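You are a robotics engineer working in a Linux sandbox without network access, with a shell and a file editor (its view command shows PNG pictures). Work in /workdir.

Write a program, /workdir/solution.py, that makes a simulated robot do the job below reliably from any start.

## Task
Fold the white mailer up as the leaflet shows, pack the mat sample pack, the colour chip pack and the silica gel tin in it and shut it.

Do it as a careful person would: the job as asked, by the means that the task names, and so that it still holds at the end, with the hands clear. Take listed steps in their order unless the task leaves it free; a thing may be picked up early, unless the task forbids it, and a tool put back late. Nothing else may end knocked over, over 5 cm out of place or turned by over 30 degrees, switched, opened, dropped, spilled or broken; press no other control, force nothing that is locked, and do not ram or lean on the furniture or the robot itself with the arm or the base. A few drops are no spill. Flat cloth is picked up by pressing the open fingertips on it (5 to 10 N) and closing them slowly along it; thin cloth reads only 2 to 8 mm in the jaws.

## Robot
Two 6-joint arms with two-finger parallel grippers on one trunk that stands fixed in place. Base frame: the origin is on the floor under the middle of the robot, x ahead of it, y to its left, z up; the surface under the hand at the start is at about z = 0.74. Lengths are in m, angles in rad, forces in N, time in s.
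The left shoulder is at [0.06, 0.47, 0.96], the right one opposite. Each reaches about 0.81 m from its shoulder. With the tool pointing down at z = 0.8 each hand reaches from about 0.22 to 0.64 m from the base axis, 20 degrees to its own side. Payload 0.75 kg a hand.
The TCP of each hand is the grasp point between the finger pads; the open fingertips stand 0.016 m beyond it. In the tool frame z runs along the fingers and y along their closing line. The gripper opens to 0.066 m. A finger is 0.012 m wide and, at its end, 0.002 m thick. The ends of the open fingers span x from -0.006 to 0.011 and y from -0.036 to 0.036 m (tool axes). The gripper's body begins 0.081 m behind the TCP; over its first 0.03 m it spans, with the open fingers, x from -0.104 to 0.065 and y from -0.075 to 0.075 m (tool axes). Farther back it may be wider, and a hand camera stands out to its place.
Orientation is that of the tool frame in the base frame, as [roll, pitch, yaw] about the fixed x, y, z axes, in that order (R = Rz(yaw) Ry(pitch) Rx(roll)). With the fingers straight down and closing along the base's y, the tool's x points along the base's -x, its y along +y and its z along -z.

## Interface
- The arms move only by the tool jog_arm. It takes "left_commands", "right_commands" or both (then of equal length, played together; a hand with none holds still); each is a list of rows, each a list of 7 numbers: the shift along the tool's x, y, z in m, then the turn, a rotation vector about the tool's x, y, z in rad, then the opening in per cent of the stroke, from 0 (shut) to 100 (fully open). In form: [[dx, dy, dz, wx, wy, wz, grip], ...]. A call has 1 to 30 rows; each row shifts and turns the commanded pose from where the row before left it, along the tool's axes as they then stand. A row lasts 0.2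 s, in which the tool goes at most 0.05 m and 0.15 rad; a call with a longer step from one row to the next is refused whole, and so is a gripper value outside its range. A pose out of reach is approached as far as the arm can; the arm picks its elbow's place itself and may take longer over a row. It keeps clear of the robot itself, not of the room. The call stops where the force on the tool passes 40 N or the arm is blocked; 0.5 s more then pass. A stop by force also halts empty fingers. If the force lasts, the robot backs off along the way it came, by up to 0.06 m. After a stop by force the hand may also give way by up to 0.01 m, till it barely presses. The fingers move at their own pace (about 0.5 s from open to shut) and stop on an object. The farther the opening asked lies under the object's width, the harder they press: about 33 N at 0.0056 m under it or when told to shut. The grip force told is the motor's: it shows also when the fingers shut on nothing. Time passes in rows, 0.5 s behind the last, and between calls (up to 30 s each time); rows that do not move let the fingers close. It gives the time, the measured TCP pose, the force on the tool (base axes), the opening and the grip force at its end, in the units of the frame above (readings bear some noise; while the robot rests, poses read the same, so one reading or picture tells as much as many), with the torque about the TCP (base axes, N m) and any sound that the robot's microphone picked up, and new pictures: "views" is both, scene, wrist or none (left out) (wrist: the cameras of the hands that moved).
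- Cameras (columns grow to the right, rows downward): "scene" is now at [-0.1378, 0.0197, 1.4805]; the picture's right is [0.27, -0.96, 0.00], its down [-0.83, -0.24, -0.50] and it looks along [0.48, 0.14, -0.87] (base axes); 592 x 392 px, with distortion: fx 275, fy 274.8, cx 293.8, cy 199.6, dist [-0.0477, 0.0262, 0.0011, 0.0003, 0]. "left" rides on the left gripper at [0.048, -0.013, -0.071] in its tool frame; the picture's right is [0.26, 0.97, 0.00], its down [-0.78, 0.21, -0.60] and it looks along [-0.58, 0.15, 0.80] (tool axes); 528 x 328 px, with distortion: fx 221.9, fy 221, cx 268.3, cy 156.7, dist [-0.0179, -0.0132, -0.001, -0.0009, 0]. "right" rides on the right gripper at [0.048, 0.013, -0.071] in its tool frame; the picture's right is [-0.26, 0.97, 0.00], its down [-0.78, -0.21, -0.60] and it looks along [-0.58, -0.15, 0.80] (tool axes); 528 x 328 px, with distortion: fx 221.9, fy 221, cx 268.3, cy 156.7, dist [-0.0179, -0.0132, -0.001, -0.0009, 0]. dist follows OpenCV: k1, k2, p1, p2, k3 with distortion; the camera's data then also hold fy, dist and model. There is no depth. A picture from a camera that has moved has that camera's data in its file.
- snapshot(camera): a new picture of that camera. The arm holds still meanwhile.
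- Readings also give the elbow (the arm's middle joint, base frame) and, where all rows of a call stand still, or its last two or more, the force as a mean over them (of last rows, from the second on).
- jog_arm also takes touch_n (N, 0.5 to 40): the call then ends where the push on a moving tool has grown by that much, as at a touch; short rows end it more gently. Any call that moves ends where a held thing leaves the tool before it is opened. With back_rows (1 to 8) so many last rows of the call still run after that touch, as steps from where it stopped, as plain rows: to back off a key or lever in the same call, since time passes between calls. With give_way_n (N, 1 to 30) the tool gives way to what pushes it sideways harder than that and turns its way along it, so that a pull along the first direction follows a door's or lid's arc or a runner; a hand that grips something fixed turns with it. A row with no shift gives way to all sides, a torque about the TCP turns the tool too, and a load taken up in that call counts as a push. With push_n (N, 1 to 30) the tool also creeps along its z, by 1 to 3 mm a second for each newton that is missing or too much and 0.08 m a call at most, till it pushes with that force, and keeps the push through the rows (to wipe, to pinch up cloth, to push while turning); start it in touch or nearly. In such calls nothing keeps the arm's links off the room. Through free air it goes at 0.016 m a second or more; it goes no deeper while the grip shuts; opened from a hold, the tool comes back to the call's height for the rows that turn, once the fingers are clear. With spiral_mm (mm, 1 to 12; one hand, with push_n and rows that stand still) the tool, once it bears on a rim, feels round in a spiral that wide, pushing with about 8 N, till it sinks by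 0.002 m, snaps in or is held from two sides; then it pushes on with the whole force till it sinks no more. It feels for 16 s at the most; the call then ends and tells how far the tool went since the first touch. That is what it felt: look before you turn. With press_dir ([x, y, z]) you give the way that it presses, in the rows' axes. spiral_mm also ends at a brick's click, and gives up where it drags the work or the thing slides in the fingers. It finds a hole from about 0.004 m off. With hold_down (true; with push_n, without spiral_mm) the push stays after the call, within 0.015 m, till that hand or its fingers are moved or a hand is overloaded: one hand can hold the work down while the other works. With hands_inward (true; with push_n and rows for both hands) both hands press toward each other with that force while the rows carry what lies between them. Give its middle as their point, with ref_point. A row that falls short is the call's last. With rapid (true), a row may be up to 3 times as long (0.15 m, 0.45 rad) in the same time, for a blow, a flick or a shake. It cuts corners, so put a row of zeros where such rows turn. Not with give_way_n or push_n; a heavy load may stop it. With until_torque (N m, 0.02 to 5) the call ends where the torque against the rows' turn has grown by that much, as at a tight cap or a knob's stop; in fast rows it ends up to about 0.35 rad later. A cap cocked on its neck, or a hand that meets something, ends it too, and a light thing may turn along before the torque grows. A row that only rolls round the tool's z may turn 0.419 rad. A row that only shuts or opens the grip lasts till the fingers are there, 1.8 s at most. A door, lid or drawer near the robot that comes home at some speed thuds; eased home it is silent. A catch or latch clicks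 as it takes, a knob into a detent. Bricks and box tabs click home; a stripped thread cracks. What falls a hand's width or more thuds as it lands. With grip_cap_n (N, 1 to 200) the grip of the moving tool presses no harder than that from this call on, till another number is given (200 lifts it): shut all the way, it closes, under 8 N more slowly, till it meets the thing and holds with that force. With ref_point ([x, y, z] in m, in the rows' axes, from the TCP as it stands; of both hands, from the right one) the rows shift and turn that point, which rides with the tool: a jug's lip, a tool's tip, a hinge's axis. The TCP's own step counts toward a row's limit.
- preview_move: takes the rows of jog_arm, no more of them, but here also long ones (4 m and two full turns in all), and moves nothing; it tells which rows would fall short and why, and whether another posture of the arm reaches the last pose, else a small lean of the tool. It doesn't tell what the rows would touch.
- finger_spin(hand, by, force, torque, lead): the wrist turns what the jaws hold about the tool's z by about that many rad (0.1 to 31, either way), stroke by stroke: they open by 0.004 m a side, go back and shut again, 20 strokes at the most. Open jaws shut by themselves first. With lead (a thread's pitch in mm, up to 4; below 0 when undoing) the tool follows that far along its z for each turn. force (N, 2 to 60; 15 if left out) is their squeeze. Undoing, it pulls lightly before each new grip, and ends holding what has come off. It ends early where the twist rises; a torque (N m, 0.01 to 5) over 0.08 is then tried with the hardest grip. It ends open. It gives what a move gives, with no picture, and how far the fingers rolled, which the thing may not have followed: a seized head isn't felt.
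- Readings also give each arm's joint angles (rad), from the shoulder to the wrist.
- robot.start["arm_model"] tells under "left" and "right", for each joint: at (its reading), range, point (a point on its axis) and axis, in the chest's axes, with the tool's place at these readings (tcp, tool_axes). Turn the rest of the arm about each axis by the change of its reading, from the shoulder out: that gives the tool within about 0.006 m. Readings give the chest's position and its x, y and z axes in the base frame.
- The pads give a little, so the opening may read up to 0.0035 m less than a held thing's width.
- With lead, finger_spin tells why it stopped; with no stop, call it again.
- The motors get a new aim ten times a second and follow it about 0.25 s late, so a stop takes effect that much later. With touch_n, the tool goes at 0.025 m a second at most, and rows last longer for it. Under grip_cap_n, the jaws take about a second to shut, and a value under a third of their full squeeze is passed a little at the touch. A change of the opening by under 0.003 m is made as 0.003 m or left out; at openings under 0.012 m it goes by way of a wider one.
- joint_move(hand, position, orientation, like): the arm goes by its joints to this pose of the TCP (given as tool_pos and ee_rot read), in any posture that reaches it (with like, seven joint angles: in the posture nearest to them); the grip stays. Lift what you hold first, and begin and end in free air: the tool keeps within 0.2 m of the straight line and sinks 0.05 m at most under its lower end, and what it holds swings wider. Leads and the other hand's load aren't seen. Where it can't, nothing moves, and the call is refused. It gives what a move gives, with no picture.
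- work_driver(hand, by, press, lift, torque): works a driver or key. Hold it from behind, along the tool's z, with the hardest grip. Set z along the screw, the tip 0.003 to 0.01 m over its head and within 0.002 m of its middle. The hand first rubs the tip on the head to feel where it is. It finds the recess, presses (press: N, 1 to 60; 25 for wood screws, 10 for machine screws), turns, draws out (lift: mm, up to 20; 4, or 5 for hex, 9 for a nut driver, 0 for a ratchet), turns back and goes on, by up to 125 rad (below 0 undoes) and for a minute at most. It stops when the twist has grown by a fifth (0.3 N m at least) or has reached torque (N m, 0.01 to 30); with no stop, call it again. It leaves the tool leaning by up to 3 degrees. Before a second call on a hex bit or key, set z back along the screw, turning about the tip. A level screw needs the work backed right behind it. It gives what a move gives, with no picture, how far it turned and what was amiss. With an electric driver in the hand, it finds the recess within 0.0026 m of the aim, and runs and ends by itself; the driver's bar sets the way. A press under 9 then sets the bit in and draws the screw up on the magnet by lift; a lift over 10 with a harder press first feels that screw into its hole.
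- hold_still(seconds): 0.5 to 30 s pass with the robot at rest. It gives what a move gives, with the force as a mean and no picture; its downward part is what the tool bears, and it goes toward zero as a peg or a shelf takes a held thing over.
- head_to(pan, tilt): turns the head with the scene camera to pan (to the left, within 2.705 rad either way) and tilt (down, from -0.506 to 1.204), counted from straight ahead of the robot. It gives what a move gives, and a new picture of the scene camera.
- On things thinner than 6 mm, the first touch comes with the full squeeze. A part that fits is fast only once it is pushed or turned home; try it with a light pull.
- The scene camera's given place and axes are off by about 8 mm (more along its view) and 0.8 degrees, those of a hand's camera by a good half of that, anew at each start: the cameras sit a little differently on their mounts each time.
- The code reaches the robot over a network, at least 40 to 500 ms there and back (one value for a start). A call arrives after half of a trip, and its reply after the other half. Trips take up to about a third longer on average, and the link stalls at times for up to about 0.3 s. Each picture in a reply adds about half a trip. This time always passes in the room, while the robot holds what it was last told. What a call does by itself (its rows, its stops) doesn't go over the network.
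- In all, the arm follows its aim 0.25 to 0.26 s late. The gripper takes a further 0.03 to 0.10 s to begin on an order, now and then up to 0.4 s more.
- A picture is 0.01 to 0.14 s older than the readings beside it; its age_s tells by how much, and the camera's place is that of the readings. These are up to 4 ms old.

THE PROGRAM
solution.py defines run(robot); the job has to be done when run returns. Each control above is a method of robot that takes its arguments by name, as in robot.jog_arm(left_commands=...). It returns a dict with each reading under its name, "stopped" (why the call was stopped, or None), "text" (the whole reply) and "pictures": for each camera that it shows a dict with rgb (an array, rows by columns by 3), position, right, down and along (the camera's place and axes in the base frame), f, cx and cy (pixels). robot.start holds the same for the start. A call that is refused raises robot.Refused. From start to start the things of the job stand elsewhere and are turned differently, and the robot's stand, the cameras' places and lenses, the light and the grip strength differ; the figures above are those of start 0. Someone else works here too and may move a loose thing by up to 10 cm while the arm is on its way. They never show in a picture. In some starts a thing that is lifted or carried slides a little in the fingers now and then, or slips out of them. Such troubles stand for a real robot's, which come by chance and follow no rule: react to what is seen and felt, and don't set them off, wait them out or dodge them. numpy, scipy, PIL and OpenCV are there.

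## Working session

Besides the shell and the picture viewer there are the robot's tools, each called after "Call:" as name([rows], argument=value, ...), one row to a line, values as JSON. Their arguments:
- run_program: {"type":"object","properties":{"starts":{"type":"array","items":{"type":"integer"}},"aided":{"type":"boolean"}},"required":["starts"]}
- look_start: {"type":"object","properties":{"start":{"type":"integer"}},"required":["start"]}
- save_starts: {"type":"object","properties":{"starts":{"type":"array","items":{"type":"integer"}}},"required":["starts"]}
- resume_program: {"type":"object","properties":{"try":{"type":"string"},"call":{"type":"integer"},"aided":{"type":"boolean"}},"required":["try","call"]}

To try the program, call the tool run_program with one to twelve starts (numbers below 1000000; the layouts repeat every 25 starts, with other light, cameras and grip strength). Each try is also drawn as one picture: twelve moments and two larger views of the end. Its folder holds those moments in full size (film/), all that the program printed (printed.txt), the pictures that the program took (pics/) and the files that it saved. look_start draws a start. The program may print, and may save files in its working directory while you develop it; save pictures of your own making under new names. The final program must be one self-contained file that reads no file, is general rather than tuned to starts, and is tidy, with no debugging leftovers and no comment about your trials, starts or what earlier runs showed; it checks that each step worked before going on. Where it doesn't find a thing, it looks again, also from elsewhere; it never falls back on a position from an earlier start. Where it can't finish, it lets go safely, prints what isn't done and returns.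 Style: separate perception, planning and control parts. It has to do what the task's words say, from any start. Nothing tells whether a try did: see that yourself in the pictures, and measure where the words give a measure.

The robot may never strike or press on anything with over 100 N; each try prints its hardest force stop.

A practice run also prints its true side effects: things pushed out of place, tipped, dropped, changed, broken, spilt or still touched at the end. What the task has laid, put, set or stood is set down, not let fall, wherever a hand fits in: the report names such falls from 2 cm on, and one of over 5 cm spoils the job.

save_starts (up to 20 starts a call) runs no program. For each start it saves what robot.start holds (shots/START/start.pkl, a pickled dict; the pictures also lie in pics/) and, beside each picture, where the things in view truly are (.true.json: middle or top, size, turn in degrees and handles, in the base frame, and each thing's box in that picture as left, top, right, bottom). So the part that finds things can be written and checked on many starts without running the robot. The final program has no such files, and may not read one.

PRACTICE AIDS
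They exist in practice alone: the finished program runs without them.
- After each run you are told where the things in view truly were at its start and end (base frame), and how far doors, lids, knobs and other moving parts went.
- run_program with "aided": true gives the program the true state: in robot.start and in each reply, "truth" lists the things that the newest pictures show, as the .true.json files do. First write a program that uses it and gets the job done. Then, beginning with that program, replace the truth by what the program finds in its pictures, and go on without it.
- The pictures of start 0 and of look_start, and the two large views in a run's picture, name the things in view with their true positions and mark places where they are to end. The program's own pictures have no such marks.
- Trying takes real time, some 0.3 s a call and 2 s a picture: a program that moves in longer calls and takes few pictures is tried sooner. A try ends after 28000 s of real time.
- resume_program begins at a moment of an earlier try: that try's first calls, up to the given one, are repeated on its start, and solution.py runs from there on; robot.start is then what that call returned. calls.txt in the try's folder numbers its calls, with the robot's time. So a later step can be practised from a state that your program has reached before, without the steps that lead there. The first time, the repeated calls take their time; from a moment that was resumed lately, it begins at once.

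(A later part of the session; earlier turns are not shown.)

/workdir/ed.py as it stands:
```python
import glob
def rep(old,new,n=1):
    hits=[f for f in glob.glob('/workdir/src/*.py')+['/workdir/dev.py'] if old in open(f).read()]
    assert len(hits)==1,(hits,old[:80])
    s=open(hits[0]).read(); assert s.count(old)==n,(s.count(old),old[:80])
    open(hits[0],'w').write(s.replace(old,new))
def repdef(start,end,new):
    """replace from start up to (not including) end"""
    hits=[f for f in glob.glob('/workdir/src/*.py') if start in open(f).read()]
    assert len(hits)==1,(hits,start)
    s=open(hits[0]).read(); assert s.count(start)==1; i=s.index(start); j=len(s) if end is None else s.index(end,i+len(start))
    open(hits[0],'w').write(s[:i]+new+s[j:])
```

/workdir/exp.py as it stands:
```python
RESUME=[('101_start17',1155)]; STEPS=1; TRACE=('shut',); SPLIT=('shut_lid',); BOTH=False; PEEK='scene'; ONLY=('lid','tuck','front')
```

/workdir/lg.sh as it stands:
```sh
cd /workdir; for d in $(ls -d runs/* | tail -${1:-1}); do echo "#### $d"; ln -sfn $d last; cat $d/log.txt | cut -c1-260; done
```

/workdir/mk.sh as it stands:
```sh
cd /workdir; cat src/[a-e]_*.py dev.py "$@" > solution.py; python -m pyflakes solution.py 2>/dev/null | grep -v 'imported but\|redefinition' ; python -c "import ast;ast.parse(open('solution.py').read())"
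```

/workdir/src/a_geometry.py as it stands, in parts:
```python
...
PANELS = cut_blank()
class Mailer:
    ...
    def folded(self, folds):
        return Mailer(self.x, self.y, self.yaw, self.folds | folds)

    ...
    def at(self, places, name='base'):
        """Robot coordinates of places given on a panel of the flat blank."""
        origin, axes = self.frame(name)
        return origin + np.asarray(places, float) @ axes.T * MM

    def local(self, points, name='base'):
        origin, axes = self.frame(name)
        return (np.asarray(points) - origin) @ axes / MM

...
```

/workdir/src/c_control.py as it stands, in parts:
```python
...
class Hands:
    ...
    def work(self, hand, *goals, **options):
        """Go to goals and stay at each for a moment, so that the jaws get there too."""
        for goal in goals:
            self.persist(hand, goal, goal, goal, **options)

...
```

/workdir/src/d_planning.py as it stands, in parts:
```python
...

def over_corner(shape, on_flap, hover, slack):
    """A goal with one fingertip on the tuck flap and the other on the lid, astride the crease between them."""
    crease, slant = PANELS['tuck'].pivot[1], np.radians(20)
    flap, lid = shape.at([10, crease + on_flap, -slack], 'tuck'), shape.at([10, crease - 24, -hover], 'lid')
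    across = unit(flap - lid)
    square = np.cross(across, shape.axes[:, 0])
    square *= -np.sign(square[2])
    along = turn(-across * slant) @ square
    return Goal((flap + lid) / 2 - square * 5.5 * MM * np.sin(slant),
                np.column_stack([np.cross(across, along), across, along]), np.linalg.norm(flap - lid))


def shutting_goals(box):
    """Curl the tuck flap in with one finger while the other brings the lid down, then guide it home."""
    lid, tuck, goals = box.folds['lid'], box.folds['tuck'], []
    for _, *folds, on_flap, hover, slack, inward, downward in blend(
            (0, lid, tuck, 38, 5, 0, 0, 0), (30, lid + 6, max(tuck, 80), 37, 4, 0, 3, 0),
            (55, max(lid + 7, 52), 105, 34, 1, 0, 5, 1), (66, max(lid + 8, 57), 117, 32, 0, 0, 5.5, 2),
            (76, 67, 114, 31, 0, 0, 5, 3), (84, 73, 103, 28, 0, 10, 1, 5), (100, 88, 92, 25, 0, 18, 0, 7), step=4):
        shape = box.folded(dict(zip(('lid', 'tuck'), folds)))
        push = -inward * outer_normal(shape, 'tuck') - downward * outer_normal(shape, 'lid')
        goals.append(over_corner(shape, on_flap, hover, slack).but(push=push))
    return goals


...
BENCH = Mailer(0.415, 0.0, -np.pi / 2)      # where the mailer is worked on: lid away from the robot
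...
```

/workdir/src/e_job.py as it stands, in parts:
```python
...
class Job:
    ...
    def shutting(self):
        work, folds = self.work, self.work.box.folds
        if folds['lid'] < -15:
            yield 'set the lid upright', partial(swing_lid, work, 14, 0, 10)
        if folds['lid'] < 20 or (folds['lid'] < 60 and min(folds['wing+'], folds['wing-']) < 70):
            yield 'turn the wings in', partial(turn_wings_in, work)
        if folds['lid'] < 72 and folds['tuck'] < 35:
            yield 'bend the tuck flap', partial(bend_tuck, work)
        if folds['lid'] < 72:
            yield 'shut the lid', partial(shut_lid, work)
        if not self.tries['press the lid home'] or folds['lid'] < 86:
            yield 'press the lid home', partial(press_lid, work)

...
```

```bash
cd /workdir; sh lg.sh 1
```

```text
#### runs/104_start17
    - 1171 [ 10 -27 129] r e[2 2 1] F[-5 6 1] o59.9 g0.3 [431,-10,-90,t0] F=90 lid=41 tuck=60
    - 1172 [ 10 -28 127] r e[1 3 1] F[-4 5 0] o59.9 g0.2 [431,-10,-90,t0] F=90 lid=42 tuck=64
    - 1173 [ 10 -28 125] r e[1 2 0] F[-6 5 1] o57.0 g0.1 [431,-10,-90,t0] F=90 lid=42 tuck=68
    - 1174 [ 10 -29 122] r e[1 1 0] F[-4 3 1] o57.0 g0.9 [431,-10,-90,t0] F=90 lid=44 tuck=69
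    - 1175 [ 10 -29 120] r e[1 1 0] F[-5 3 1] o57.0 g1.0 [431,-10,-90,t0] F=90 lid=45 tuck=71
    - 1176 [ 10 -30 118] r e[1 1 0] F[-4 2 1] o54.1 g0.3 [431,-10,-90,t0] F=90 lid=46 tuck=75
    - 1177 [ 10 -30 116] r e[1 1 0] F[-4 2 1] o54.3 g1.0 [431,-10,-90,t0] F=90 lid=47 tuck=77
    - 1178 [ 10 -30 114] r e[1 2 0] F[-4 2 1] o51.5 g0.6 [431,-10,-90,t0] F=90 lid=47 tuck=83
    - 1179 [ 10 -30 112] r e[1 2 -1] F[-3 2 2] o51.5 g0.6 [431,-10,-90,t0] F=90 lid=48 tuck=86
    - 1180 [ 10 -30 111] r e[1 2 0] F[-3 2 2] o48.8 g0.8 [431,-10,-90,t0] F=90 lid=48 tuck=89
    - 1181 [ 10 -30 109] r e[1 2 0] F[-4 2 1] o48.8 g1.0 [431,-10,-90,t0] F=90 lid=49 tuck=91
    - 1182 [ 10 -30 107] r e[1 2 0] F[-3 0 1] o46.2 g1.2 [431,-10,-90,t0] F=90 lid=49 tuck=95
    - 1183 [ 10 -29 105] r e[1 3 1] F[-3 0 1] o43.3 g1.1 [431,-11,-90,t0] F=90 lid=50 tuck=100
    - 1184 [ 10 -29 104] r e[2 5 1] F[-5 0 1] o40.7 g1.3 [431,-11,-90,t0] F=90 lid=50 tuck=106
    - 1185 [ 10 -29 102] r e[2 5 2] F[-2 -1 1] o38.2 g1.6 [431,-11,-90,t0] F=90 lid=51 tuck=109
    - 1186 [ 10 -29 100] r e[1 6 3] F[-1 -2 2] o38.0 g1.5 [431,-11,-90,t0] F=90 lid=51 tuck=112
    - 1187 [ 10 -29  97] r e[1 7 3] F[-1 -3 5] o33.4 g0.7 [431,-11,-90,t0] F=90 lid=54 tuck=120
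    - 1188 [ 10 -29  95] r e[1 8 3] F[-1 0 4] o31.5 g3.3 [431,-11,-90,t0] F=90 lid=54 tuck=124
    - 1189 [ 10 -31  90] r e[1 9 6] F[0 -2 4] o31.4 g2.6 [431,-11,-90,t0] F=90 lid=56 tuck=125
    - 1190 [ 10 -32  86] r e[1 8 6] F[1 -2 5] o31.5 g3.4 [431,-11,-90,t0] F=90 lid=60 tuck=124
    - 1191 [ 10 -34  81] r e[1 8 7] F[-1 -1 5] o31.5 g4.1 [431,-11,-90,t0] F=90 lid=62 tuck=124
    - 1192 [ 10 -39  78] r e[2 5 1] F[-1 0 0] o38.6 g2.8 [431,-11,-90,t0] F=90 lid=69 tuck=106
    - 1193 [ 10 -43  74] r e[3 8 3] F[-1 2 3] o42.9 g1.2 [431,-11,-90,t0] F=89 lid=70 tuck=104
    - 1194 [ 10 -45  69] r e[2 7 2] F[-2 3 4] o43.1 g1.6 [431,-11,-90,t0] F=89 lid=75 tuck=101
    - 1195 [ 10 -47  63] r e[2 6 1] F[-1 0 4] o47.5 g1.1 [431,-11,-90,t0] F=89 lid=79 tuck=99
    - 1196 [ 10 -48  58] r e[2 6 2] F[-2 2 4] o47.7 g1.3 [431,-11,-90,t0] F=89 lid=83 tuck=96
    - 1197 [ 10 -49  52] r e[2 6 2] F[-1 1 4] o50.9 g0.8 [431,-11,-90,t0] F=89 lid=86 tuck=93
1155 shut lid 60s:  [431,-13,-90,t0] B=91 F=89 lid=89 tuck=90 w+=89 w-=89 | d(-4,5,-0) i-:93 396/696
stop before press the lid home 1209
calls 1209 time 60 cpu 5
```

```bash
cd /workdir; python - <<'E'
from ed import *
rep('''            (76, 67, 114, 31, 0, 0, 5, 3), (84, 73, 103, 28, 0, 10, 1, 5), (100, 88, 92, 25, 0, 18, 0, 7), step=4):''',
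'''            (76, 67, 114, 31, 0, 0, 5, 3), (80, 70, 105, 27, 0, 6, 2, 5), (84, 72, 103, 25, 0, 15, 0, 6),
            (100, 88, 92, 25, 0, 20, 0, 7), step=4):''')
rep('''def over_corner(''','''def tucked(box):
    """Whether the tuck flap's edge is down behind the front wall."""
    _, y, z = box.local(box.at([0, PANELS['tuck'].outline[:, 1].max(), 0], 'tuck'))
    return z < 52 and (y > -60 or box.folds['lid'] > 78)


def over_corner(''')
rep('''        if folds['lid'] < 72 and folds['tuck'] < 35:
            yield 'bend the tuck flap', partial(bend_tuck, work)
        if folds['lid'] < 72:
''','''        if folds['lid'] < 72 and folds['tuck'] < 35:
            yield 'bend the tuck flap', partial(bend_tuck, work)
        if not tucked(work.box):
''')
E
cat > t6.py <<'E'
from lib import *
for l,t in ((40,53),(60,75),(62,110),(66,105),(70,103),(71,70),(83,92),(90,90),(98,92)):
    b=BENCH.folded({'front':90,'back':90.5,'lid':l,'tuck':t}); print(l,t,b.local(b.at([0, PANELS['tuck'].outline[:, 1].max(), 0], 'tuck')),tucked(b))
E
python t6.py; echo "MAXFAIL=4" > exp.py; sh mk.sh exp.py
```

```text
40 53 [  0.  -67.  137.8] False
60 75 [  0.  -74.6  75.5] False
62 110 [  0.  -46.3  56.7] False
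66 105 [  0.  -50.3  50.5] True
70 103 [  0.  -51.   43.6] True
71 70 [  0.  -78.4  53.9] False
83 92 [  0.  -54.4  21. ] True
90 90 [ -0.  -50.4   8.4] True
98 92 [ -0.  -40.   -5.1] True
```

Call:
run_program(starts=[7,12,13,16,20,22,23,24], aided=true)

```text
start 7: the program ran to its end; ended at 2363 s after 1330 calls; force stops 1, the hardest at 40 N; side effects: none; picture: runs/105_start7/film.png
truly, at the start (base frame, m): white mailer middle [0.354, 0.041, 0.741], turned -92.0 degrees; mat sample pack middle [0.621, -0.254, 0.748], turned 118.0 degrees; white mailer inside top [0.358, 0.041, 0.743], turned -92.0 degrees; colour chip pack middle [0.417, 0.331, 0.748], turned -97.0 degrees; silica gel tin middle [0.554, 0.305, 0.748], turned -56.0 degrees; white mailer left inner wall middle [0.36, 0.237, 0.741], turned to 0.0 degrees (shut 90.0, open 0.0); white mailer right front ear middle [0.269, -0.075, 0.741], turned to -0.0 degrees (shut 90.0, open 0.0); white mailer right outer wall middle [0.351, -0.088, 0.741], turned to -0.0 degrees (shut 90.0, open 0.0); white mailer left wall top middle [0.359, 0.204, 0.741], turned to 0.0 degrees (shut 90.0, open 0.0); white mailer right wall top middle [0.35, -0.122, 0.741], turned to 0.0 degrees (shut 90.0, open 0.0); white mailer right inner wall middle [0.349, -0.155, 0.741], turned to 0.0 degrees (shut 90.0, open 0.0); white mailer front wall middle [0.272, 0.043, 0.741], turned to -0.0 degrees (shut 90.0, open 0.0); white mailer left back ear middle [0.439, 0.156, 0.741], turned to 0.0 degrees (shut 90.0, open 0.0); white mailer left outer wall middle [0.358, 0.17, 0.741], turned to -0.0 degrees (shut 90.0, open 0.0); white mailer left lid wing middle [0.522, 0.145, 0.741], turned to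 0.0 degrees (shut 90.0, open 0.0); white mailer right back ear middle [0.433, -0.079, 0.741], turned to 0.0 degrees (shut 90.0, open 0.0)
truly, at the end (base frame, m): mat sample pack middle [0.468, -0.01, 0.751], turned -74.0 degrees; colour chip pack middle [0.47, -0.011, 0.767], turned 106.0 degrees; white mailer tuck flap middle [0.406, -0.028, 0.833], turned to 52.9 degrees (shut 90.0, open 0.0); white mailer left lid wing middle [0.439, 0.073, 0.804], turned to 88.4 degrees (shut 90.0, open 0.0); white mailer left wall top middle [0.442, 0.082, 0.803], turned to 81.4 degrees (shut 90.0, open 0.0); white mailer front wall middle [0.418, -0.024, 0.772], turned to 90.7 degrees (shut 90.0, open 0.0); white mailer lid middle [0.473, -0.008, 0.824], turned to 63.8 degrees (shut 90.0, open 0.0); white mailer right lid wing middle [0.488, -0.095, 0.804], turned to 88.4 degrees (shut 90.0, open 0.0); white mailer left outer wall middle [0.441, 0.085, 0.772], turned to 89.6 degrees (shut 90.0, open 0.0); white mailer right wall top middle [0.494, -0.101, 0.803], turned to 87.8 degrees (shut 90.0, open 0.0); white mailer right outer wall middle [0.495, -0.105, 0.772], turned to 89.5 degrees (shut 90.0, open 0.0)
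truly, parts that move: white mailer left inner wall turns from 90 (shut) to 0 (open) degrees: 0 at the start, 0 to 111.5 on the way, 97.8 at the end; white mailer right front ear turns from 90 (shut) to 0 (open) degrees: -0 at the start, -21 to 138.4 on the way, 89.5 at the end; white mailer right outer wall turns from 90 (shut) to 0 (open) degrees: -0 at the start, -0.2 to 90.4 on the way, 89.5 at the end; white mailer left wall top turns from 90 (shut) to 0 (open) degrees: 0 at the start, -0.1 to 92.1 on the way, 81.4 at the end; white mailer right wall top turns from 90 (shut) to 0 (open) degrees: 0 at the start, 0 to 98.3 on the way, 87.8 at the end; white mailer right inner wall turns from 90 (shut) to 0 (open) degrees: 0 at the start, 0 to 105.6 on the way, 91.6 at the end; white mailer front wall turns from 90 (shut) to 0 (open) degrees: -0 at the start, -0 to 143.9 on the way, 90.7 at the end; white mailer left back ear turns from 90 (shut) to 0 (open) degrees: 0 at the start, -36.3 to 135.5 on the way, 89.5 at the end
Could not set aside the mat sample pack: the mat sample pack cannot be gripped where it lies.
Could not raise the front wall: a move ended early: stopped in row 1 (left hand): the force on the tool passed its limit at 40 N (the readings are from after the stop); the commanded pose is now the measured one.
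Could not shut the lid: the right hand does not reach all the way.

start 12: the program ran to its end; ended at 2635 s after 1329 calls; force stops 1, the hardest at 40 N; side effects: none; picture: runs/105_start12/film.png
truly, at the start (base frame, m): white mailer middle [0.364, -0.024, 0.741], turned -20.0 degrees; mat sample pack middle [0.386, -0.34, 0.748], turned -8.0 degrees; white mailer inside top [0.365, -0.021, 0.743], turned -20.0 degrees; colour chip pack middle [0.227, 0.161, 0.748], turned 173.0 degrees; silica gel tin middle [0.252, 0.241, 0.748], turned -155.0 degrees; white mailer left lid wing middle [0.317, 0.168, 0.741], turned to 0.0 degrees (shut 90.0, open 0.0); white mailer left back ear middle [0.28, 0.093, 0.741], turned to 0.0 degrees (shut 90.0, open 0.0); white mailer lid middle [0.42, 0.13, 0.741], turned to -0.0 degrees (shut 90.0, open 0.0); white mailer back wall middle [0.392, 0.054, 0.741], turned to -0.0 degrees (shut 90.0, open 0.0); white mailer left front ear middle [0.225, -0.061, 0.741], turned to -0.0 degrees (shut 90.0, open 0.0); white mailer front wall middle [0.335, -0.102, 0.741], turned to 0.0 degrees (shut 90.0, open 0.0); white mailer tuck flap middle [0.446, 0.203, 0.741], turned to -0.0 degrees (shut 90.0, open 0.0); white mailer left outer wall middle [0.242, 0.02, 0.741], turned to -0.0 degrees (shut 90.0, open 0.0); white mailer left wall top middle [0.21, 0.031, 0.741], turned to 0.0 degrees (shut 90.0, open 0.0); white mailer left inner wall middle [0.179, 0.042, 0.741], turned to 0.0 degrees (shut 90.0, open 0.0); white mailer right front ear middle [0.447, -0.141, 0.741], turned to -0.0 degrees (shut 90.0, open 0.0)
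truly, at the end (base frame, m): white mailer right wall top middle [0.426, -0.093, 0.803], turned to 80.7 degrees (shut 90.0, open 0.0); white mailer left wall top middle [0.425, 0.098, 0.803], turned to 89.7 degrees (shut 90.0, open 0.0); white mailer right outer wall middle [0.426, -0.096, 0.772], turned to 89.6 degrees (shut 90.0, open 0.0); white mailer left outer wall middle [0.425, 0.101, 0.772], turned to 89.5 degrees (shut 90.0, open 0.0); white mailer right inner wall middle [0.426, -0.089, 0.774], turned to 98.6 degrees (shut 90.0, open 0.0); white mailer left inner wall middle [0.425, 0.094, 0.773], turned to 89.6 degrees (shut 90.0, open 0.0); white mailer left lid wing middle [0.427, 0.09, 0.778], turned to 89.0 degrees (shut 90.0, open 0.0)
truly, parts that move: white mailer left lid wing turns from 90 (shut) to 0 (open) degrees: 0 at the start, -0.5 to 97.1 on the way, 89 at the end; white mailer left back ear turns from 90 (shut) to 0 (open) degrees: 0 at the start, -29.9 to 136 on the way, 89.5 at the end; white mailer lid turns from 90 (shut) to 0 (open) degrees: -0 at the start, -62.9 to 91.4 on the way, 91.4 at the end; white mailer back wall turns from 90 (shut) to 0 (open) degrees: -0 at the start, -0.4 to 148.6 on the way, 91.2 at the end; white mailer left front ear turns from 90 (shut) to 0 (open) degrees: -0 at the start, -22.9 to 140.5 on the way, 89.4 at the end; white mailer front wall turns from 90 (shut) to 0 (open) degrees: 0 at the start, 0 to 144.6 on the way, 89.2 at the end; white mailer tuck flap turns from 90 (shut) to 0 (open) degrees: -0 at the start, -0 to 123.7 on the way, 88.2 at the end; white mailer left outer wall turns from 90 (shut) to 0 (open) degrees: -0 at the start, -0.7 to 90.4 on the way, 89.5 at the end
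Could not slide the mailer to its place: a move ended early: stopped in row 18 (left hand): the force on the tool passed its limit at 40 N (the readings are from after the stop); the commanded pose is now the measured one.

start 13: the program ran to its end; ended at 2197 s after 1102 calls; force stops 0; side effects: none; picture: runs/105_start13/film.png
truly, at the start (base frame, m): white mailer middle [0.304, 0.121, 0.741], turned -56.0 degrees; mat sample pack middle [0.415, -0.188, 0.748], turned 44.0 degrees; white mailer inside top [0.307, 0.123, 0.743], turned -56.0 degrees; colour chip pack middle [0.279, 0.522, 0.748], turned 142.0 degrees; silica gel tin middle [0.474, 0.408, 0.748], turned -151.0 degrees; white mailer right front ear middle [0.303, -0.022, 0.741], turned to -0.0 degrees (shut 90.0, open 0.0); white mailer front wall middle [0.236, 0.075, 0.741], turned to -0.0 degrees (shut 90.0, open 0.0); white mailer right outer wall middle [0.377, 0.014, 0.741], turned to -0.0 degrees (shut 90.0, open 0.0); white mailer right wall top middle [0.396, -0.014, 0.741], turned to 0.0 degrees (shut 90.0, open 0.0); white mailer right inner wall middle [0.414, -0.041, 0.741], turned to 0.0 degrees (shut 90.0, open 0.0); white mailer right back ear middle [0.438, 0.069, 0.741], turned to 0.0 degrees (shut 90.0, open 0.0); white mailer back wall middle [0.373, 0.168, 0.741], turned to -0.0 degrees (shut 90.0, open 0.0); white mailer left back ear middle [0.305, 0.265, 0.741], turned to 0.0 degrees (shut 90.0, open 0.0); white mailer left lid wing middle [0.379, 0.304, 0.741], turned to 0.0 degrees (shut 90.0, open 0.0); white mailer left wall top middle [0.213, 0.256, 0.741], turned to 0.0 degrees (shut 90.0, open 0.0); white mailer left inner wall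 middle [0.194, 0.283, 0.741], turned to 0.0 degrees (shut 90.0, open 0.0)
truly, at the end (base frame, m): white mailer middle [0.414, -0.008, 0.741], turned -91.0 degrees; white mailer right wall top middle [0.412, -0.103, 0.803], turned to 82.0 degrees (shut 90.0, open 0.0); white mailer left wall top middle [0.417, 0.087, 0.803], turned to 82.9 degrees (shut 90.0, open 0.0); white mailer right outer wall middle [0.412, -0.107, 0.772], turned to 89.6 degrees (shut 90.0, open 0.0); white mailer right inner wall middle [0.412, -0.1, 0.773], turned to 97.3 degrees (shut 90.0, open 0.0); white mailer left outer wall middle [0.417, 0.09, 0.772], turned to 89.6 degrees (shut 90.0, open 0.0); white mailer left inner wall middle [0.417, 0.083, 0.773], turned to 96.4 degrees (shut 90.0, open 0.0); white mailer left lid wing middle [0.418, 0.079, 0.778], turned to 89.0 degrees (shut 90.0, open 0.0)
truly, parts that move: white mailer right front ear turns from 90 (shut) to 0 (open) degrees: -0 at the start, -19.7 to 142.5 on the way, 89.5 at the end; white mailer front wall turns from 90 (shut) to 0 (open) degrees: -0 at the start, -0 to 143.4 on the way, 89.3 at the end; white mailer right outer wall turns from 90 (shut) to 0 (open) degrees: -0 at the start, -0.2 to 90.4 on the way, 89.6 at the end; white mailer right wall top turns from 90 (shut) to 0 (open) degrees: 0 at the start, 0 to 98.3 on the way, 82 at the end; white mailer right inner wall turns from 90 (shut) to 0 (open) degrees: 0 at the start, -0.1 to 106.5 on the way, 97.3 at the end; white mailer right back ear turns from 90 (shut) to 0 (open) degrees: 0 at the start, -32.9 to 140.4 on the way, 89.5 at the end; white mailer back wall turns from 90 (shut) to 0 (open) degrees: -0 at the start, -0.4 to 149.3 on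 the way, 91.1 at the end; white mailer left back ear turns from 90 (shut) to 0 (open) degrees: 0 at the start, -32.9 to 135.5 on the way, 89.5 at the end

start 16: the program ran to its end; ended at 123 s after 98 calls; force stops 0; side effects: none; picture: runs/105_start16/film.png
truly, at the start (base frame, m): white mailer middle [0.43, -0.067, 0.741], turned 120.0 degrees; mat sample pack middle [0.508, -0.347, 0.748], turned 46.0 degrees; white mailer inside top [0.426, -0.069, 0.743], turned 120.0 degrees; colour chip pack middle [0.353, 0.383, 0.748], turned -41.0 degrees; silica gel tin middle [0.471, 0.176, 0.748], turned -32.0 degrees; white mailer lid middle [0.288, -0.149, 0.741], turned to -0.0 degrees (shut 90.0, open 0.0); white mailer back wall middle [0.358, -0.108, 0.741], turned to -0.0 degrees (shut 90.0, open 0.0); white mailer left lid wing middle [0.343, -0.244, 0.741], turned to 0.0 degrees (shut 90.0, open 0.0); white mailer tuck flap middle [0.22, -0.188, 0.741], turned to -0.0 degrees (shut 90.0, open 0.0); white mailer left back ear middle [0.419, -0.21, 0.741], turned to 0.0 degrees (shut 90.0, open 0.0); white mailer right lid wing middle [0.232, -0.055, 0.741], turned to 0.0 degrees (shut 90.0, open 0.0); white mailer right back ear middle [0.3, -0.006, 0.741], turned to 0.0 degrees (shut 90.0, open 0.0); white mailer right inner wall middle [0.331, 0.103, 0.741], turned to 0.0 degrees (shut 90.0, open 0.0); white mailer right wall top middle [0.348, 0.074, 0.741], turned to 0.0 degrees (shut 90.0, open 0.0); white mailer left outer wall middle [0.495, -0.178, 0.741], turned to -0.0 degrees (shut 90.0, open 0.0); white mailer right outer wall middle [0.365, 0.045, 0.741], turned to -0.0 degrees (shut 90.0, open 0.0)
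truly, at the end (base frame, m): white mailer middle [0.43, -0.067, 0.741], turned 120.0 degrees; mat sample pack middle [0.508, -0.347, 0.748], turned 46.0 degrees; white mailer inside top [0.426, -0.069, 0.743], turned 120.0 degrees; colour chip pack middle [0.353, 0.383, 0.748], turned -41.0 degrees; silica gel tin middle [0.471, 0.176, 0.748], turned -32.0 degrees; white mailer left lid wing middle [0.343, -0.244, 0.741], turned to 0.0 degrees (shut 90.0, open 0.0); white mailer tuck flap middle [0.22, -0.188, 0.741], turned to -0.0 degrees (shut 90.0, open 0.0); white mailer left back ear middle [0.419, -0.21, 0.741], turned to 0.0 degrees (shut 90.0, open 0.0); white mailer lid middle [0.288, -0.149, 0.741], turned to -0.0 degrees (shut 90.0, open 0.0); white mailer left inner wall middle [0.528, -0.236, 0.741], turned to 0.0 degrees (shut 90.0, open 0.0); white mailer right inner wall middle [0.331, 0.103, 0.741], turned to 0.0 degrees (shut 90.0, open 0.0); white mailer left wall top middle [0.512, -0.207, 0.741], turned to 0.0 degrees (shut 90.0, open 0.0); white mailer back wall middle [0.358, -0.108, 0.741], turned to -0.0 degrees (shut 90.0, open 0.0); white mailer left outer wall middle [0.495, -0.178, 0.741], turned to -0.0 degrees (shut 90.0, open 0.0); white mailer right wall top middle [0.348, 0.074, 0.741], turned to 0.0 degrees (shut 90.0, open 0.0); white mailer right lid wing middle [0.232, -0.055, 0.741], turned to 0.0 degrees (shut 90.0, open 0.0)
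truly, parts that move: white mailer lid turns from 90 (shut) to 0 (open) degrees: -0 at the start, -0 to -0 on the way, -0 at the end; white mailer back wall turns from 90 (shut) to 0 (open) degrees: -0 at the start, -0 to -0 on the way, -0 at the end; white mailer left lid wing turns from 90 (shut) to 0 (open) degrees: 0 at the start, 0 to 0 on the way, 0 at the end; white mailer tuck flap turns from 90 (shut) to 0 (open) degrees: -0 at the start, -0 to -0 on the way, -0 at the end; white mailer left back ear turns from 90 (shut) to 0 (open) degrees: 0 at the start, 0 to 0 on the way, 0 at the end; white mailer right lid wing turns from 90 (shut) to 0 (open) degrees: 0 at the start, 0 to 0 on the way, 0 at the end; white mailer right back ear turns from 90 (shut) to 0 (open) degrees: 0 at the start, 0 to 0 on the way, 0 at the end; white mailer right inner wall turns from 90 (shut) to 0 (open) degrees: 0 at the start, 0 to 0 on the way, 0 at the end
Could not find the colour chip pack: the colour chip pack is not to be seen.
Could not find the colour chip pack: the colour chip pack is not to be seen.
Could not find the colour chip pack: the colour chip pack is not to be seen.
Could not find the colour chip pack: the colour chip pack is not to be seen.

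start 20: the program ran to its end; ended at 2257 s after 1294 calls; force stops 0; side effects: none; picture: runs/105_start20/film.png
truly, at the start (base frame, m): white mailer middle [0.287, -0.006, 0.741], turned -82.0 degrees; mat sample pack middle [0.475, -0.277, 0.748], turned 54.0 degrees; white mailer inside top [0.291, -0.005, 0.743], turned -82.0 degrees; colour chip pack middle [0.326, 0.32, 0.748], turned 149.0 degrees; silica gel tin middle [0.436, 0.221, 0.748], turned 26.0 degrees; white mailer right outer wall middle [0.304, -0.134, 0.741], turned to -0.0 degrees (shut 90.0, open 0.0); white mailer right wall top middle [0.309, -0.167, 0.741], turned to 0.0 degrees (shut 90.0, open 0.0); white mailer right back ear middle [0.383, -0.112, 0.741], turned to 0.0 degrees (shut 90.0, open 0.0); white mailer right inner wall middle [0.313, -0.2, 0.741], turned to 0.0 degrees (shut 90.0, open 0.0); white mailer right front ear middle [0.222, -0.134, 0.741], turned to -0.0 degrees (shut 90.0, open 0.0); white mailer back wall middle [0.369, 0.005, 0.741], turned to -0.0 degrees (shut 90.0, open 0.0); white mailer left back ear middle [0.352, 0.122, 0.741], turned to 0.0 degrees (shut 90.0, open 0.0); white mailer right lid wing middle [0.465, -0.092, 0.741], turned to 0.0 degrees (shut 90.0, open 0.0); white mailer left lid wing middle [0.435, 0.124, 0.741], turned to 0.0 degrees (shut 90.0, open 0.0); white mailer left inner wall middle [0.26, 0.188, 0.741], turned to 0.0 degrees (shut 90.0, open 0.0); white mailer left wall top middle [0.265, 0.155, 0.741], turned to 0.0 degrees (shut 90.0, open 0.0)
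truly, at the end (base frame, m): white mailer right wall top middle [0.435, -0.107, 0.803], turned to 80.5 degrees (shut 90.0, open 0.0); white mailer right front ear middle [0.405, -0.107, 0.771], turned to 89.5 degrees (shut 90.0, open 0.0); white mailer front wall middle [0.382, -0.011, 0.772], turned to 89.3 degrees (shut 90.0, open 0.0); white mailer right lid wing middle [0.436, -0.099, 0.778], turned to 89.0 degrees (shut 90.0, open 0.0); white mailer tuck flap middle [0.385, -0.011, 0.771], turned to 88.1 degrees (shut 90.0, open 0.0); white mailer right inner wall middle [0.435, -0.103, 0.774], turned to 98.7 degrees (shut 90.0, open 0.0); white mailer right outer wall middle [0.435, -0.11, 0.772], turned to 89.6 degrees (shut 90.0, open 0.0); white mailer lid middle [0.435, -0.011, 0.8], turned to 91.5 degrees (shut 90.0, open 0.0); white mailer back wall middle [0.487, -0.011, 0.772], turned to 91.1 degrees (shut 90.0, open 0.0); white mailer left wall top middle [0.435, 0.084, 0.803], turned to 82.1 degrees (shut 90.0, open 0.0); white mailer left lid wing middle [0.436, 0.076, 0.778], turned to 89.0 degrees (shut 90.0, open 0.0); white mailer left inner wall middle [0.435, 0.08, 0.773], turned to 97.2 degrees (shut 90.0, open 0.0); white mailer left outer wall middle [0.435, 0.087, 0.772], turned to 89.6 degrees (shut 90.0, open 0.0)
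truly, parts that move: white mailer right outer wall turns from 90 (shut) to 0 (open) degrees: -0 at the start, -0.1 to 90.4 on the way, 89.6 at the end; white mailer right wall top turns from 90 (shut) to 0 (open) degrees: 0 at the start, -0.1 to 98.5 on the way, 80.5 at the end; white mailer right back ear turns from 90 (shut) to 0 (open) degrees: 0 at the start, -27.9 to 139.2 on the way, 89.5 at the end; white mailer right inner wall turns from 90 (shut) to 0 (open) degrees: 0 at the start, 0 to 107.1 on the way, 98.7 at the end; white mailer right front ear turns from 90 (shut) to 0 (open) degrees: -0 at the start, -22.7 to 141.2 on the way, 89.5 at the end; white mailer back wall turns from 90 (shut) to 0 (open) degrees: -0 at the start, -0.3 to 148.2 on the way, 91.1 at the end; white mailer left back ear turns from 90 (shut) to 0 (open) degrees: 0 at the start, -27.9 to 132 on the way, 89.5 at the end; white mailer right lid wing turns from 90 (shut) to 0 (open) degrees: 0 at the start, 0 to 96.4 on the way, 89 at the end

start 22: the program ran to its end; ended at 138 s after 86 calls; force stops 0; side effects: none; picture: runs/105_start22/film.png
truly, at the start (base frame, m): white mailer middle [0.365, -0.135, 0.741], turned -84.0 degrees; mat sample pack middle [0.478, -0.423, 0.748], turned -179.0 degrees; white mailer inside top [0.369, -0.135, 0.743], turned -84.0 degrees; colour chip pack middle [0.449, 0.233, 0.748], turned -52.0 degrees; silica gel tin middle [0.603, 0.112, 0.748], turned -112.0 degrees; white mailer right outer wall middle [0.379, -0.263, 0.741], turned to -0.0 degrees (shut 90.0, open 0.0); white mailer right wall top middle [0.383, -0.297, 0.741], turned to 0.0 degrees (shut 90.0, open 0.0); white mailer right front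 ear middle [0.297, -0.261, 0.741], turned to -0.0 degrees (shut 90.0, open 0.0); white mailer right back ear middle [0.459, -0.244, 0.741], turned to 0.0 degrees (shut 90.0, open 0.0); white mailer right inner wall middle [0.387, -0.33, 0.741], turned to 0.0 degrees (shut 90.0, open 0.0); white mailer front wall middle [0.283, -0.144, 0.741], turned to -0.0 degrees (shut 90.0, open 0.0); white mailer back wall middle [0.448, -0.126, 0.741], turned to -0.0 degrees (shut 90.0, open 0.0); white mailer left inner wall middle [0.344, 0.06, 0.741], turned to 0.0 degrees (shut 90.0, open 0.0); white mailer left wall top middle [0.348, 0.027, 0.741], turned to 0.0 degrees (shut 90.0, open 0.0); white mailer left front ear middle [0.272, -0.027, 0.741], turned to -0.0 degrees (shut 90.0, open 0.0); white mailer left outer wall middle [0.352, -0.007, 0.741], turned to -0.0 degrees (shut 90.0, open 0.0)
truly, at the end (base frame, m): white mailer middle [0.365, -0.135, 0.741], turned -84.0 degrees; mat sample pack middle [0.478, -0.423, 0.748], turned -179.0 degrees; white mailer inside top [0.369, -0.135, 0.743], turned -84.0 degrees; colour chip pack middle [0.449, 0.233, 0.748], turned -52.0 degrees; silica gel tin middle [0.58, 0.128, 0.748], turned -124.0 degrees; white mailer left lid wing middle [0.517, -0.009, 0.741], turned to 0.0 degrees (shut 90.0, open 0.0); white mailer left back ear middle [0.434, -0.009, 0.741], turned to 0.0 degrees (shut 90.0, open 0.0); white mailer right inner wall middle [0.387, -0.33, 0.741], turned to 0.0 degrees (shut 90.0, open 0.0); white mailer left inner wall middle [0.344, 0.06, 0.741], turned to 0.0 degrees (shut 90.0, open 0.0); white mailer right wall top middle [0.383, -0.297, 0.741], turned to 0.0 degrees (shut 90.0, open 0.0);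 white mailer right front ear middle [0.297, -0.261, 0.741], turned to -0.0 degrees (shut 90.0, open 0.0); white mailer left wall top middle [0.348, 0.027, 0.741], turned to 0.0 degrees (shut 90.0, open 0.0); white mailer right outer wall middle [0.379, -0.263, 0.741], turned to -0.0 degrees (shut 90.0, open 0.0); white mailer left outer wall middle [0.352, -0.007, 0.741], turned to -0.0 degrees (shut 90.0, open 0.0); white mailer tuck flap middle [0.606, -0.109, 0.741], turned to -0.0 degrees (shut 90.0, open 0.0); white mailer lid middle [0.529, -0.117, 0.741], turned to -0.0 degrees (shut 90.0, open 0.0)
truly, parts that move: white mailer right outer wall turns from 90 (shut) to 0 (open) degrees: -0 at the start, -0 to -0 on the way, -0 at the end; white mailer right wall top turns from 90 (shut) to 0 (open) degrees: 0 at the start, 0 to 0 on the way, 0 at the end; white mailer right front ear turns from 90 (shut) to 0 (open) degrees: -0 at the start, -0 to -0 on the way, -0 at the end; white mailer right back ear turns from 90 (shut) to 0 (open) degrees: 0 at the start, 0 to 0 on the way, 0 at the end; white mailer right inner wall turns from 90 (shut) to 0 (open) degrees: 0 at the start, 0 to 0 on the way, 0 at the end; white mailer front wall turns from 90 (shut) to 0 (open) degrees: -0 at the start, -0 to -0 on the way, -0 at the end; white mailer back wall turns from 90 (shut) to 0 (open) degrees: -0 at the start, -0 to -0 on the way, -0 at the end; white mailer left inner wall turns from 90 (shut) to 0 (open) degrees: 0 at the start, 0 to 0 on the way, 0 at the end

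start 23: the program ran to its end; ended at 1707 s after 930 calls; force stops 0; side effects: none; picture: runs/105_start23/film.png
truly, at the start (base frame, m): white mailer middle [0.273, -0.023, 0.741], turned -92.0 degrees; mat sample pack middle [0.539, -0.395, 0.748], turned 86.0 degrees; white mailer inside top [0.277, -0.023, 0.743], turned -92.0 degrees; colour chip pack middle [0.265, 0.313, 0.748], turned 101.0 degrees; silica gel tin middle [0.515, 0.195, 0.748], turned -83.0 degrees; white mailer right back ear middle [0.35, -0.144, 0.741], turned to 0.0 degrees (shut 90.0, open 0.0); white mailer right lid wing middle [0.434, -0.138, 0.741], turned to 0.0 degrees (shut 90.0, open 0.0); white mailer right outer wall middle [0.268, -0.152, 0.741], turned to -0.0 degrees (shut 90.0, open 0.0); white mailer back wall middle [0.356, -0.026, 0.741], turned to -0.0 degrees (shut 90.0, open 0.0); white mailer right wall top middle [0.267, -0.186, 0.741], turned to 0.0 degrees (shut 90.0, open 0.0); white mailer lid middle [0.437, -0.029, 0.741], turned to -0.0 degrees (shut 90.0, open 0.0); white mailer right inner wall middle [0.266, -0.219, 0.741], turned to 0.0 degrees (shut 90.0, open 0.0); white mailer left back ear middle [0.359, 0.092, 0.741], turned to 0.0 degrees (shut 90.0, open 0.0); white mailer left outer wall middle [0.278, 0.106, 0.741], turned to -0.0 degrees (shut 90.0, open 0.0); white mailer left wall top middle [0.279, 0.14, 0.741], turned to 0.0 degrees (shut 90.0, open 0.0); white mailer tuck flap middle [0.515, -0.032, 0.741], turned to -0.0 degrees (shut 90.0, open 0.0)
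truly, at the end (base frame, m): white mailer middle [0.413, 0.002, 0.741], turned -87.0 degrees; mat sample pack middle [0.429, -0.369, 0.748], turned -179.0 degrees; white mailer inside top [0.417, 0.002, 0.743], turned -87.0 degrees; colour chip pack middle [0.339, 0.372, 0.748], turned 179.0 degrees; silica gel tin middle [0.483, 0.371, 0.748], turned -179.0 degrees; white mailer left inner wall middle [0.407, 0.115, 0.802], turned to 54.9 degrees (shut 90.0, open 0.0); white mailer left front ear middle [0.374, 0.1, 0.773], turned to 79.0 degrees (shut 90.0, open 0.0); white mailer right front ear middle [0.385, -0.097, 0.773], turned to 83.1 degrees (shut 90.0, open 0.0); white mailer left wall top middle [0.405, 0.143, 0.788], turned to 57.9 degrees (shut 90.0, open 0.0); white mailer front wall middle [0.357, -0.001, 0.772], turned to 82.9 degrees (shut 90.0, open 0.0); white mailer left lid wing middle [0.468, 0.115, 0.853], turned to 0.0 degrees (shut 90.0, open 0.0); white mailer left outer wall middle [0.407, 0.122, 0.763], turned to 44.2 degrees (shut 90.0, open 0.0); white mailer right lid wing middle [0.478, -0.104, 0.853], turned to 6.2 degrees (shut 90.0, open 0.0); white mailer left back ear middle [0.44, 0.102, 0.772], turned to 80.9 degrees (shut 90.0, open 0.0); white mailer tuck flap middle [0.479, 0.006, 0.931], turned to -0.0 degrees (shut 90.0, open 0.0); white mailer lid middle [0.474, 0.006, 0.853], turned to 0.8 degrees (shut 90.0, open 0.0)
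truly, parts that move: white mailer right back ear turns from 90 (shut) to 0 (open) degrees: 0 at the start, -27.7 to 140.1 on the way, 83 at the end; white mailer right lid wing turns from 90 (shut) to 0 (open) degrees: 0 at the start, 0 to 20.1 on the way, 6.2 at the end; white mailer right outer wall turns from 90 (shut) to 0 (open) degrees: -0 at the start, -0.2 to 1.1 on the way, 0 at the end; white mailer back wall turns from 90 (shut) to 0 (open) degrees: -0 at the start, -0.3 to 147.6 on the way, 85.4 at the end; white mailer right wall top turns from 90 (shut) to 0 (open) degrees: 0 at the start, 0 to 5.2 on the way, 0.1 at the end; white mailer lid turns from 90 (shut) to 0 (open) degrees: -0 at the start, -0 to 12.1 on the way, 0.8 at the end; white mailer right inner wall turns from 90 (shut) to 0 (open) degrees: 0 at the start, 0 to 35.1 on the way, 15.9 at the end; white mailer left back ear turns from 90 (shut) to 0 (open) degrees: 0 at the start, -27.7 to 130.7 on the way, 80.9 at the end

start 24: the program ran to its end; ended at 2039 s after 1108 calls; force stops 0; side effects: none; picture: runs/105_start24/film.png
truly, at the start (base frame, m): white mailer middle [0.331, 0.057, 0.741], turned -92.0 degrees; mat sample pack middle [0.515, -0.262, 0.748], turned 73.0 degrees; white mailer inside top [0.335, 0.057, 0.743], turned -92.0 degrees; colour chip pack middle [0.494, 0.244, 0.748], turned 26.0 degrees; silica gel tin middle [0.415, 0.365, 0.748], turned 150.0 degrees; white mailer right outer wall middle [0.326, -0.072, 0.741], turned to -0.0 degrees (shut 90.0, open 0.0); white mailer right wall top middle [0.324, -0.106, 0.741], turned to 0.0 degrees (shut 90.0, open 0.0); white mailer right back ear middle [0.408, -0.064, 0.741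], turned to 0.0 degrees (shut 90.0, open 0.0); white mailer right inner wall middle [0.323, -0.139, 0.741], turned to 0.0 degrees (shut 90.0, open 0.0); white mailer right front ear middle [0.245, -0.058, 0.741], turned to -0.0 degrees (shut 90.0, open 0.0); white mailer back wall middle [0.414, 0.053, 0.741], turned to -0.0 degrees (shut 90.0, open 0.0); white mailer front wall middle [0.248, 0.06, 0.741], turned to -0.0 degrees (shut 90.0, open 0.0); white mailer right lid wing middle [0.491, -0.059, 0.741], turned to 0.0 degrees (shut 90.0, open 0.0); white mailer lid middle [0.495, 0.05, 0.741], turned to -0.0 degrees (shut 90.0, open 0.0); white mailer left inner wall middle [0.339, 0.253, 0.741], turned to 0.0 degrees (shut 90.0, open 0.0); white mailer left wall top middle [0.338, 0.22, 0.741], turned to 0.0 degrees (shut 90.0, open 0.0)
truly, at the end (base frame, m): white mailer right wall top middle [0.43, -0.111, 0.802], turned to 92.6 degrees (shut 90.0, open 0.0); white mailer right outer wall middle [0.43, -0.114, 0.772], turned to 89.6 degrees (shut 90.0, open 0.0); white mailer left wall top middle [0.427, 0.08, 0.803], turned to 81.2 degrees (shut 90.0, open 0.0); white mailer right inner wall middle [0.43, -0.107, 0.772], turned to 86.8 degrees (shut 90.0, open 0.0); white mailer left outer wall middle [0.427, 0.083, 0.772], turned to 89.6 degrees (shut 90.0, open 0.0); white mailer left inner wall middle [0.427, 0.076, 0.774], turned to 98.0 degrees (shut 90.0, open 0.0); white mailer left lid wing middle [0.429, 0.072, 0.778], turned to 89.0 degrees (shut 90.0, open 0.0)
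truly, parts that move: white mailer right outer wall turns from 90 (shut) to 0 (open) degrees: -0 at the start, -0.2 to 90.5 on the way, 89.6 at the end; white mailer right wall top turns from 90 (shut) to 0 (open) degrees: 0 at the start, 0 to 98.4 on the way, 92.6 at the end; white mailer right back ear turns from 90 (shut) to 0 (open) degrees: 0 at the start, -31.2 to 142.9 on the way, 89.5 at the end; white mailer right inner wall turns from 90 (shut) to 0 (open) degrees: 0 at the start, 0 to 110.6 on the way, 86.8 at the end; white mailer right front ear turns from 90 (shut) to 0 (open) degrees: -0 at the start, -27.6 to 137.9 on the way, 89.4 at the end; white mailer back wall turns from 90 (shut) to 0 (open) degrees: -0 at the start, -0.2 to 148.9 on the way, 91.2 at the end; white mailer front wall turns from 90 (shut) to 0 (open) degrees: -0 at the start, -0 to 146.3 on the way, 89.2 at the end; white mailer right lid wing turns from 90 (shut) to 0 (open) degrees: 0 at the start, 0 to 97.5 on the way, 89 at the end
```

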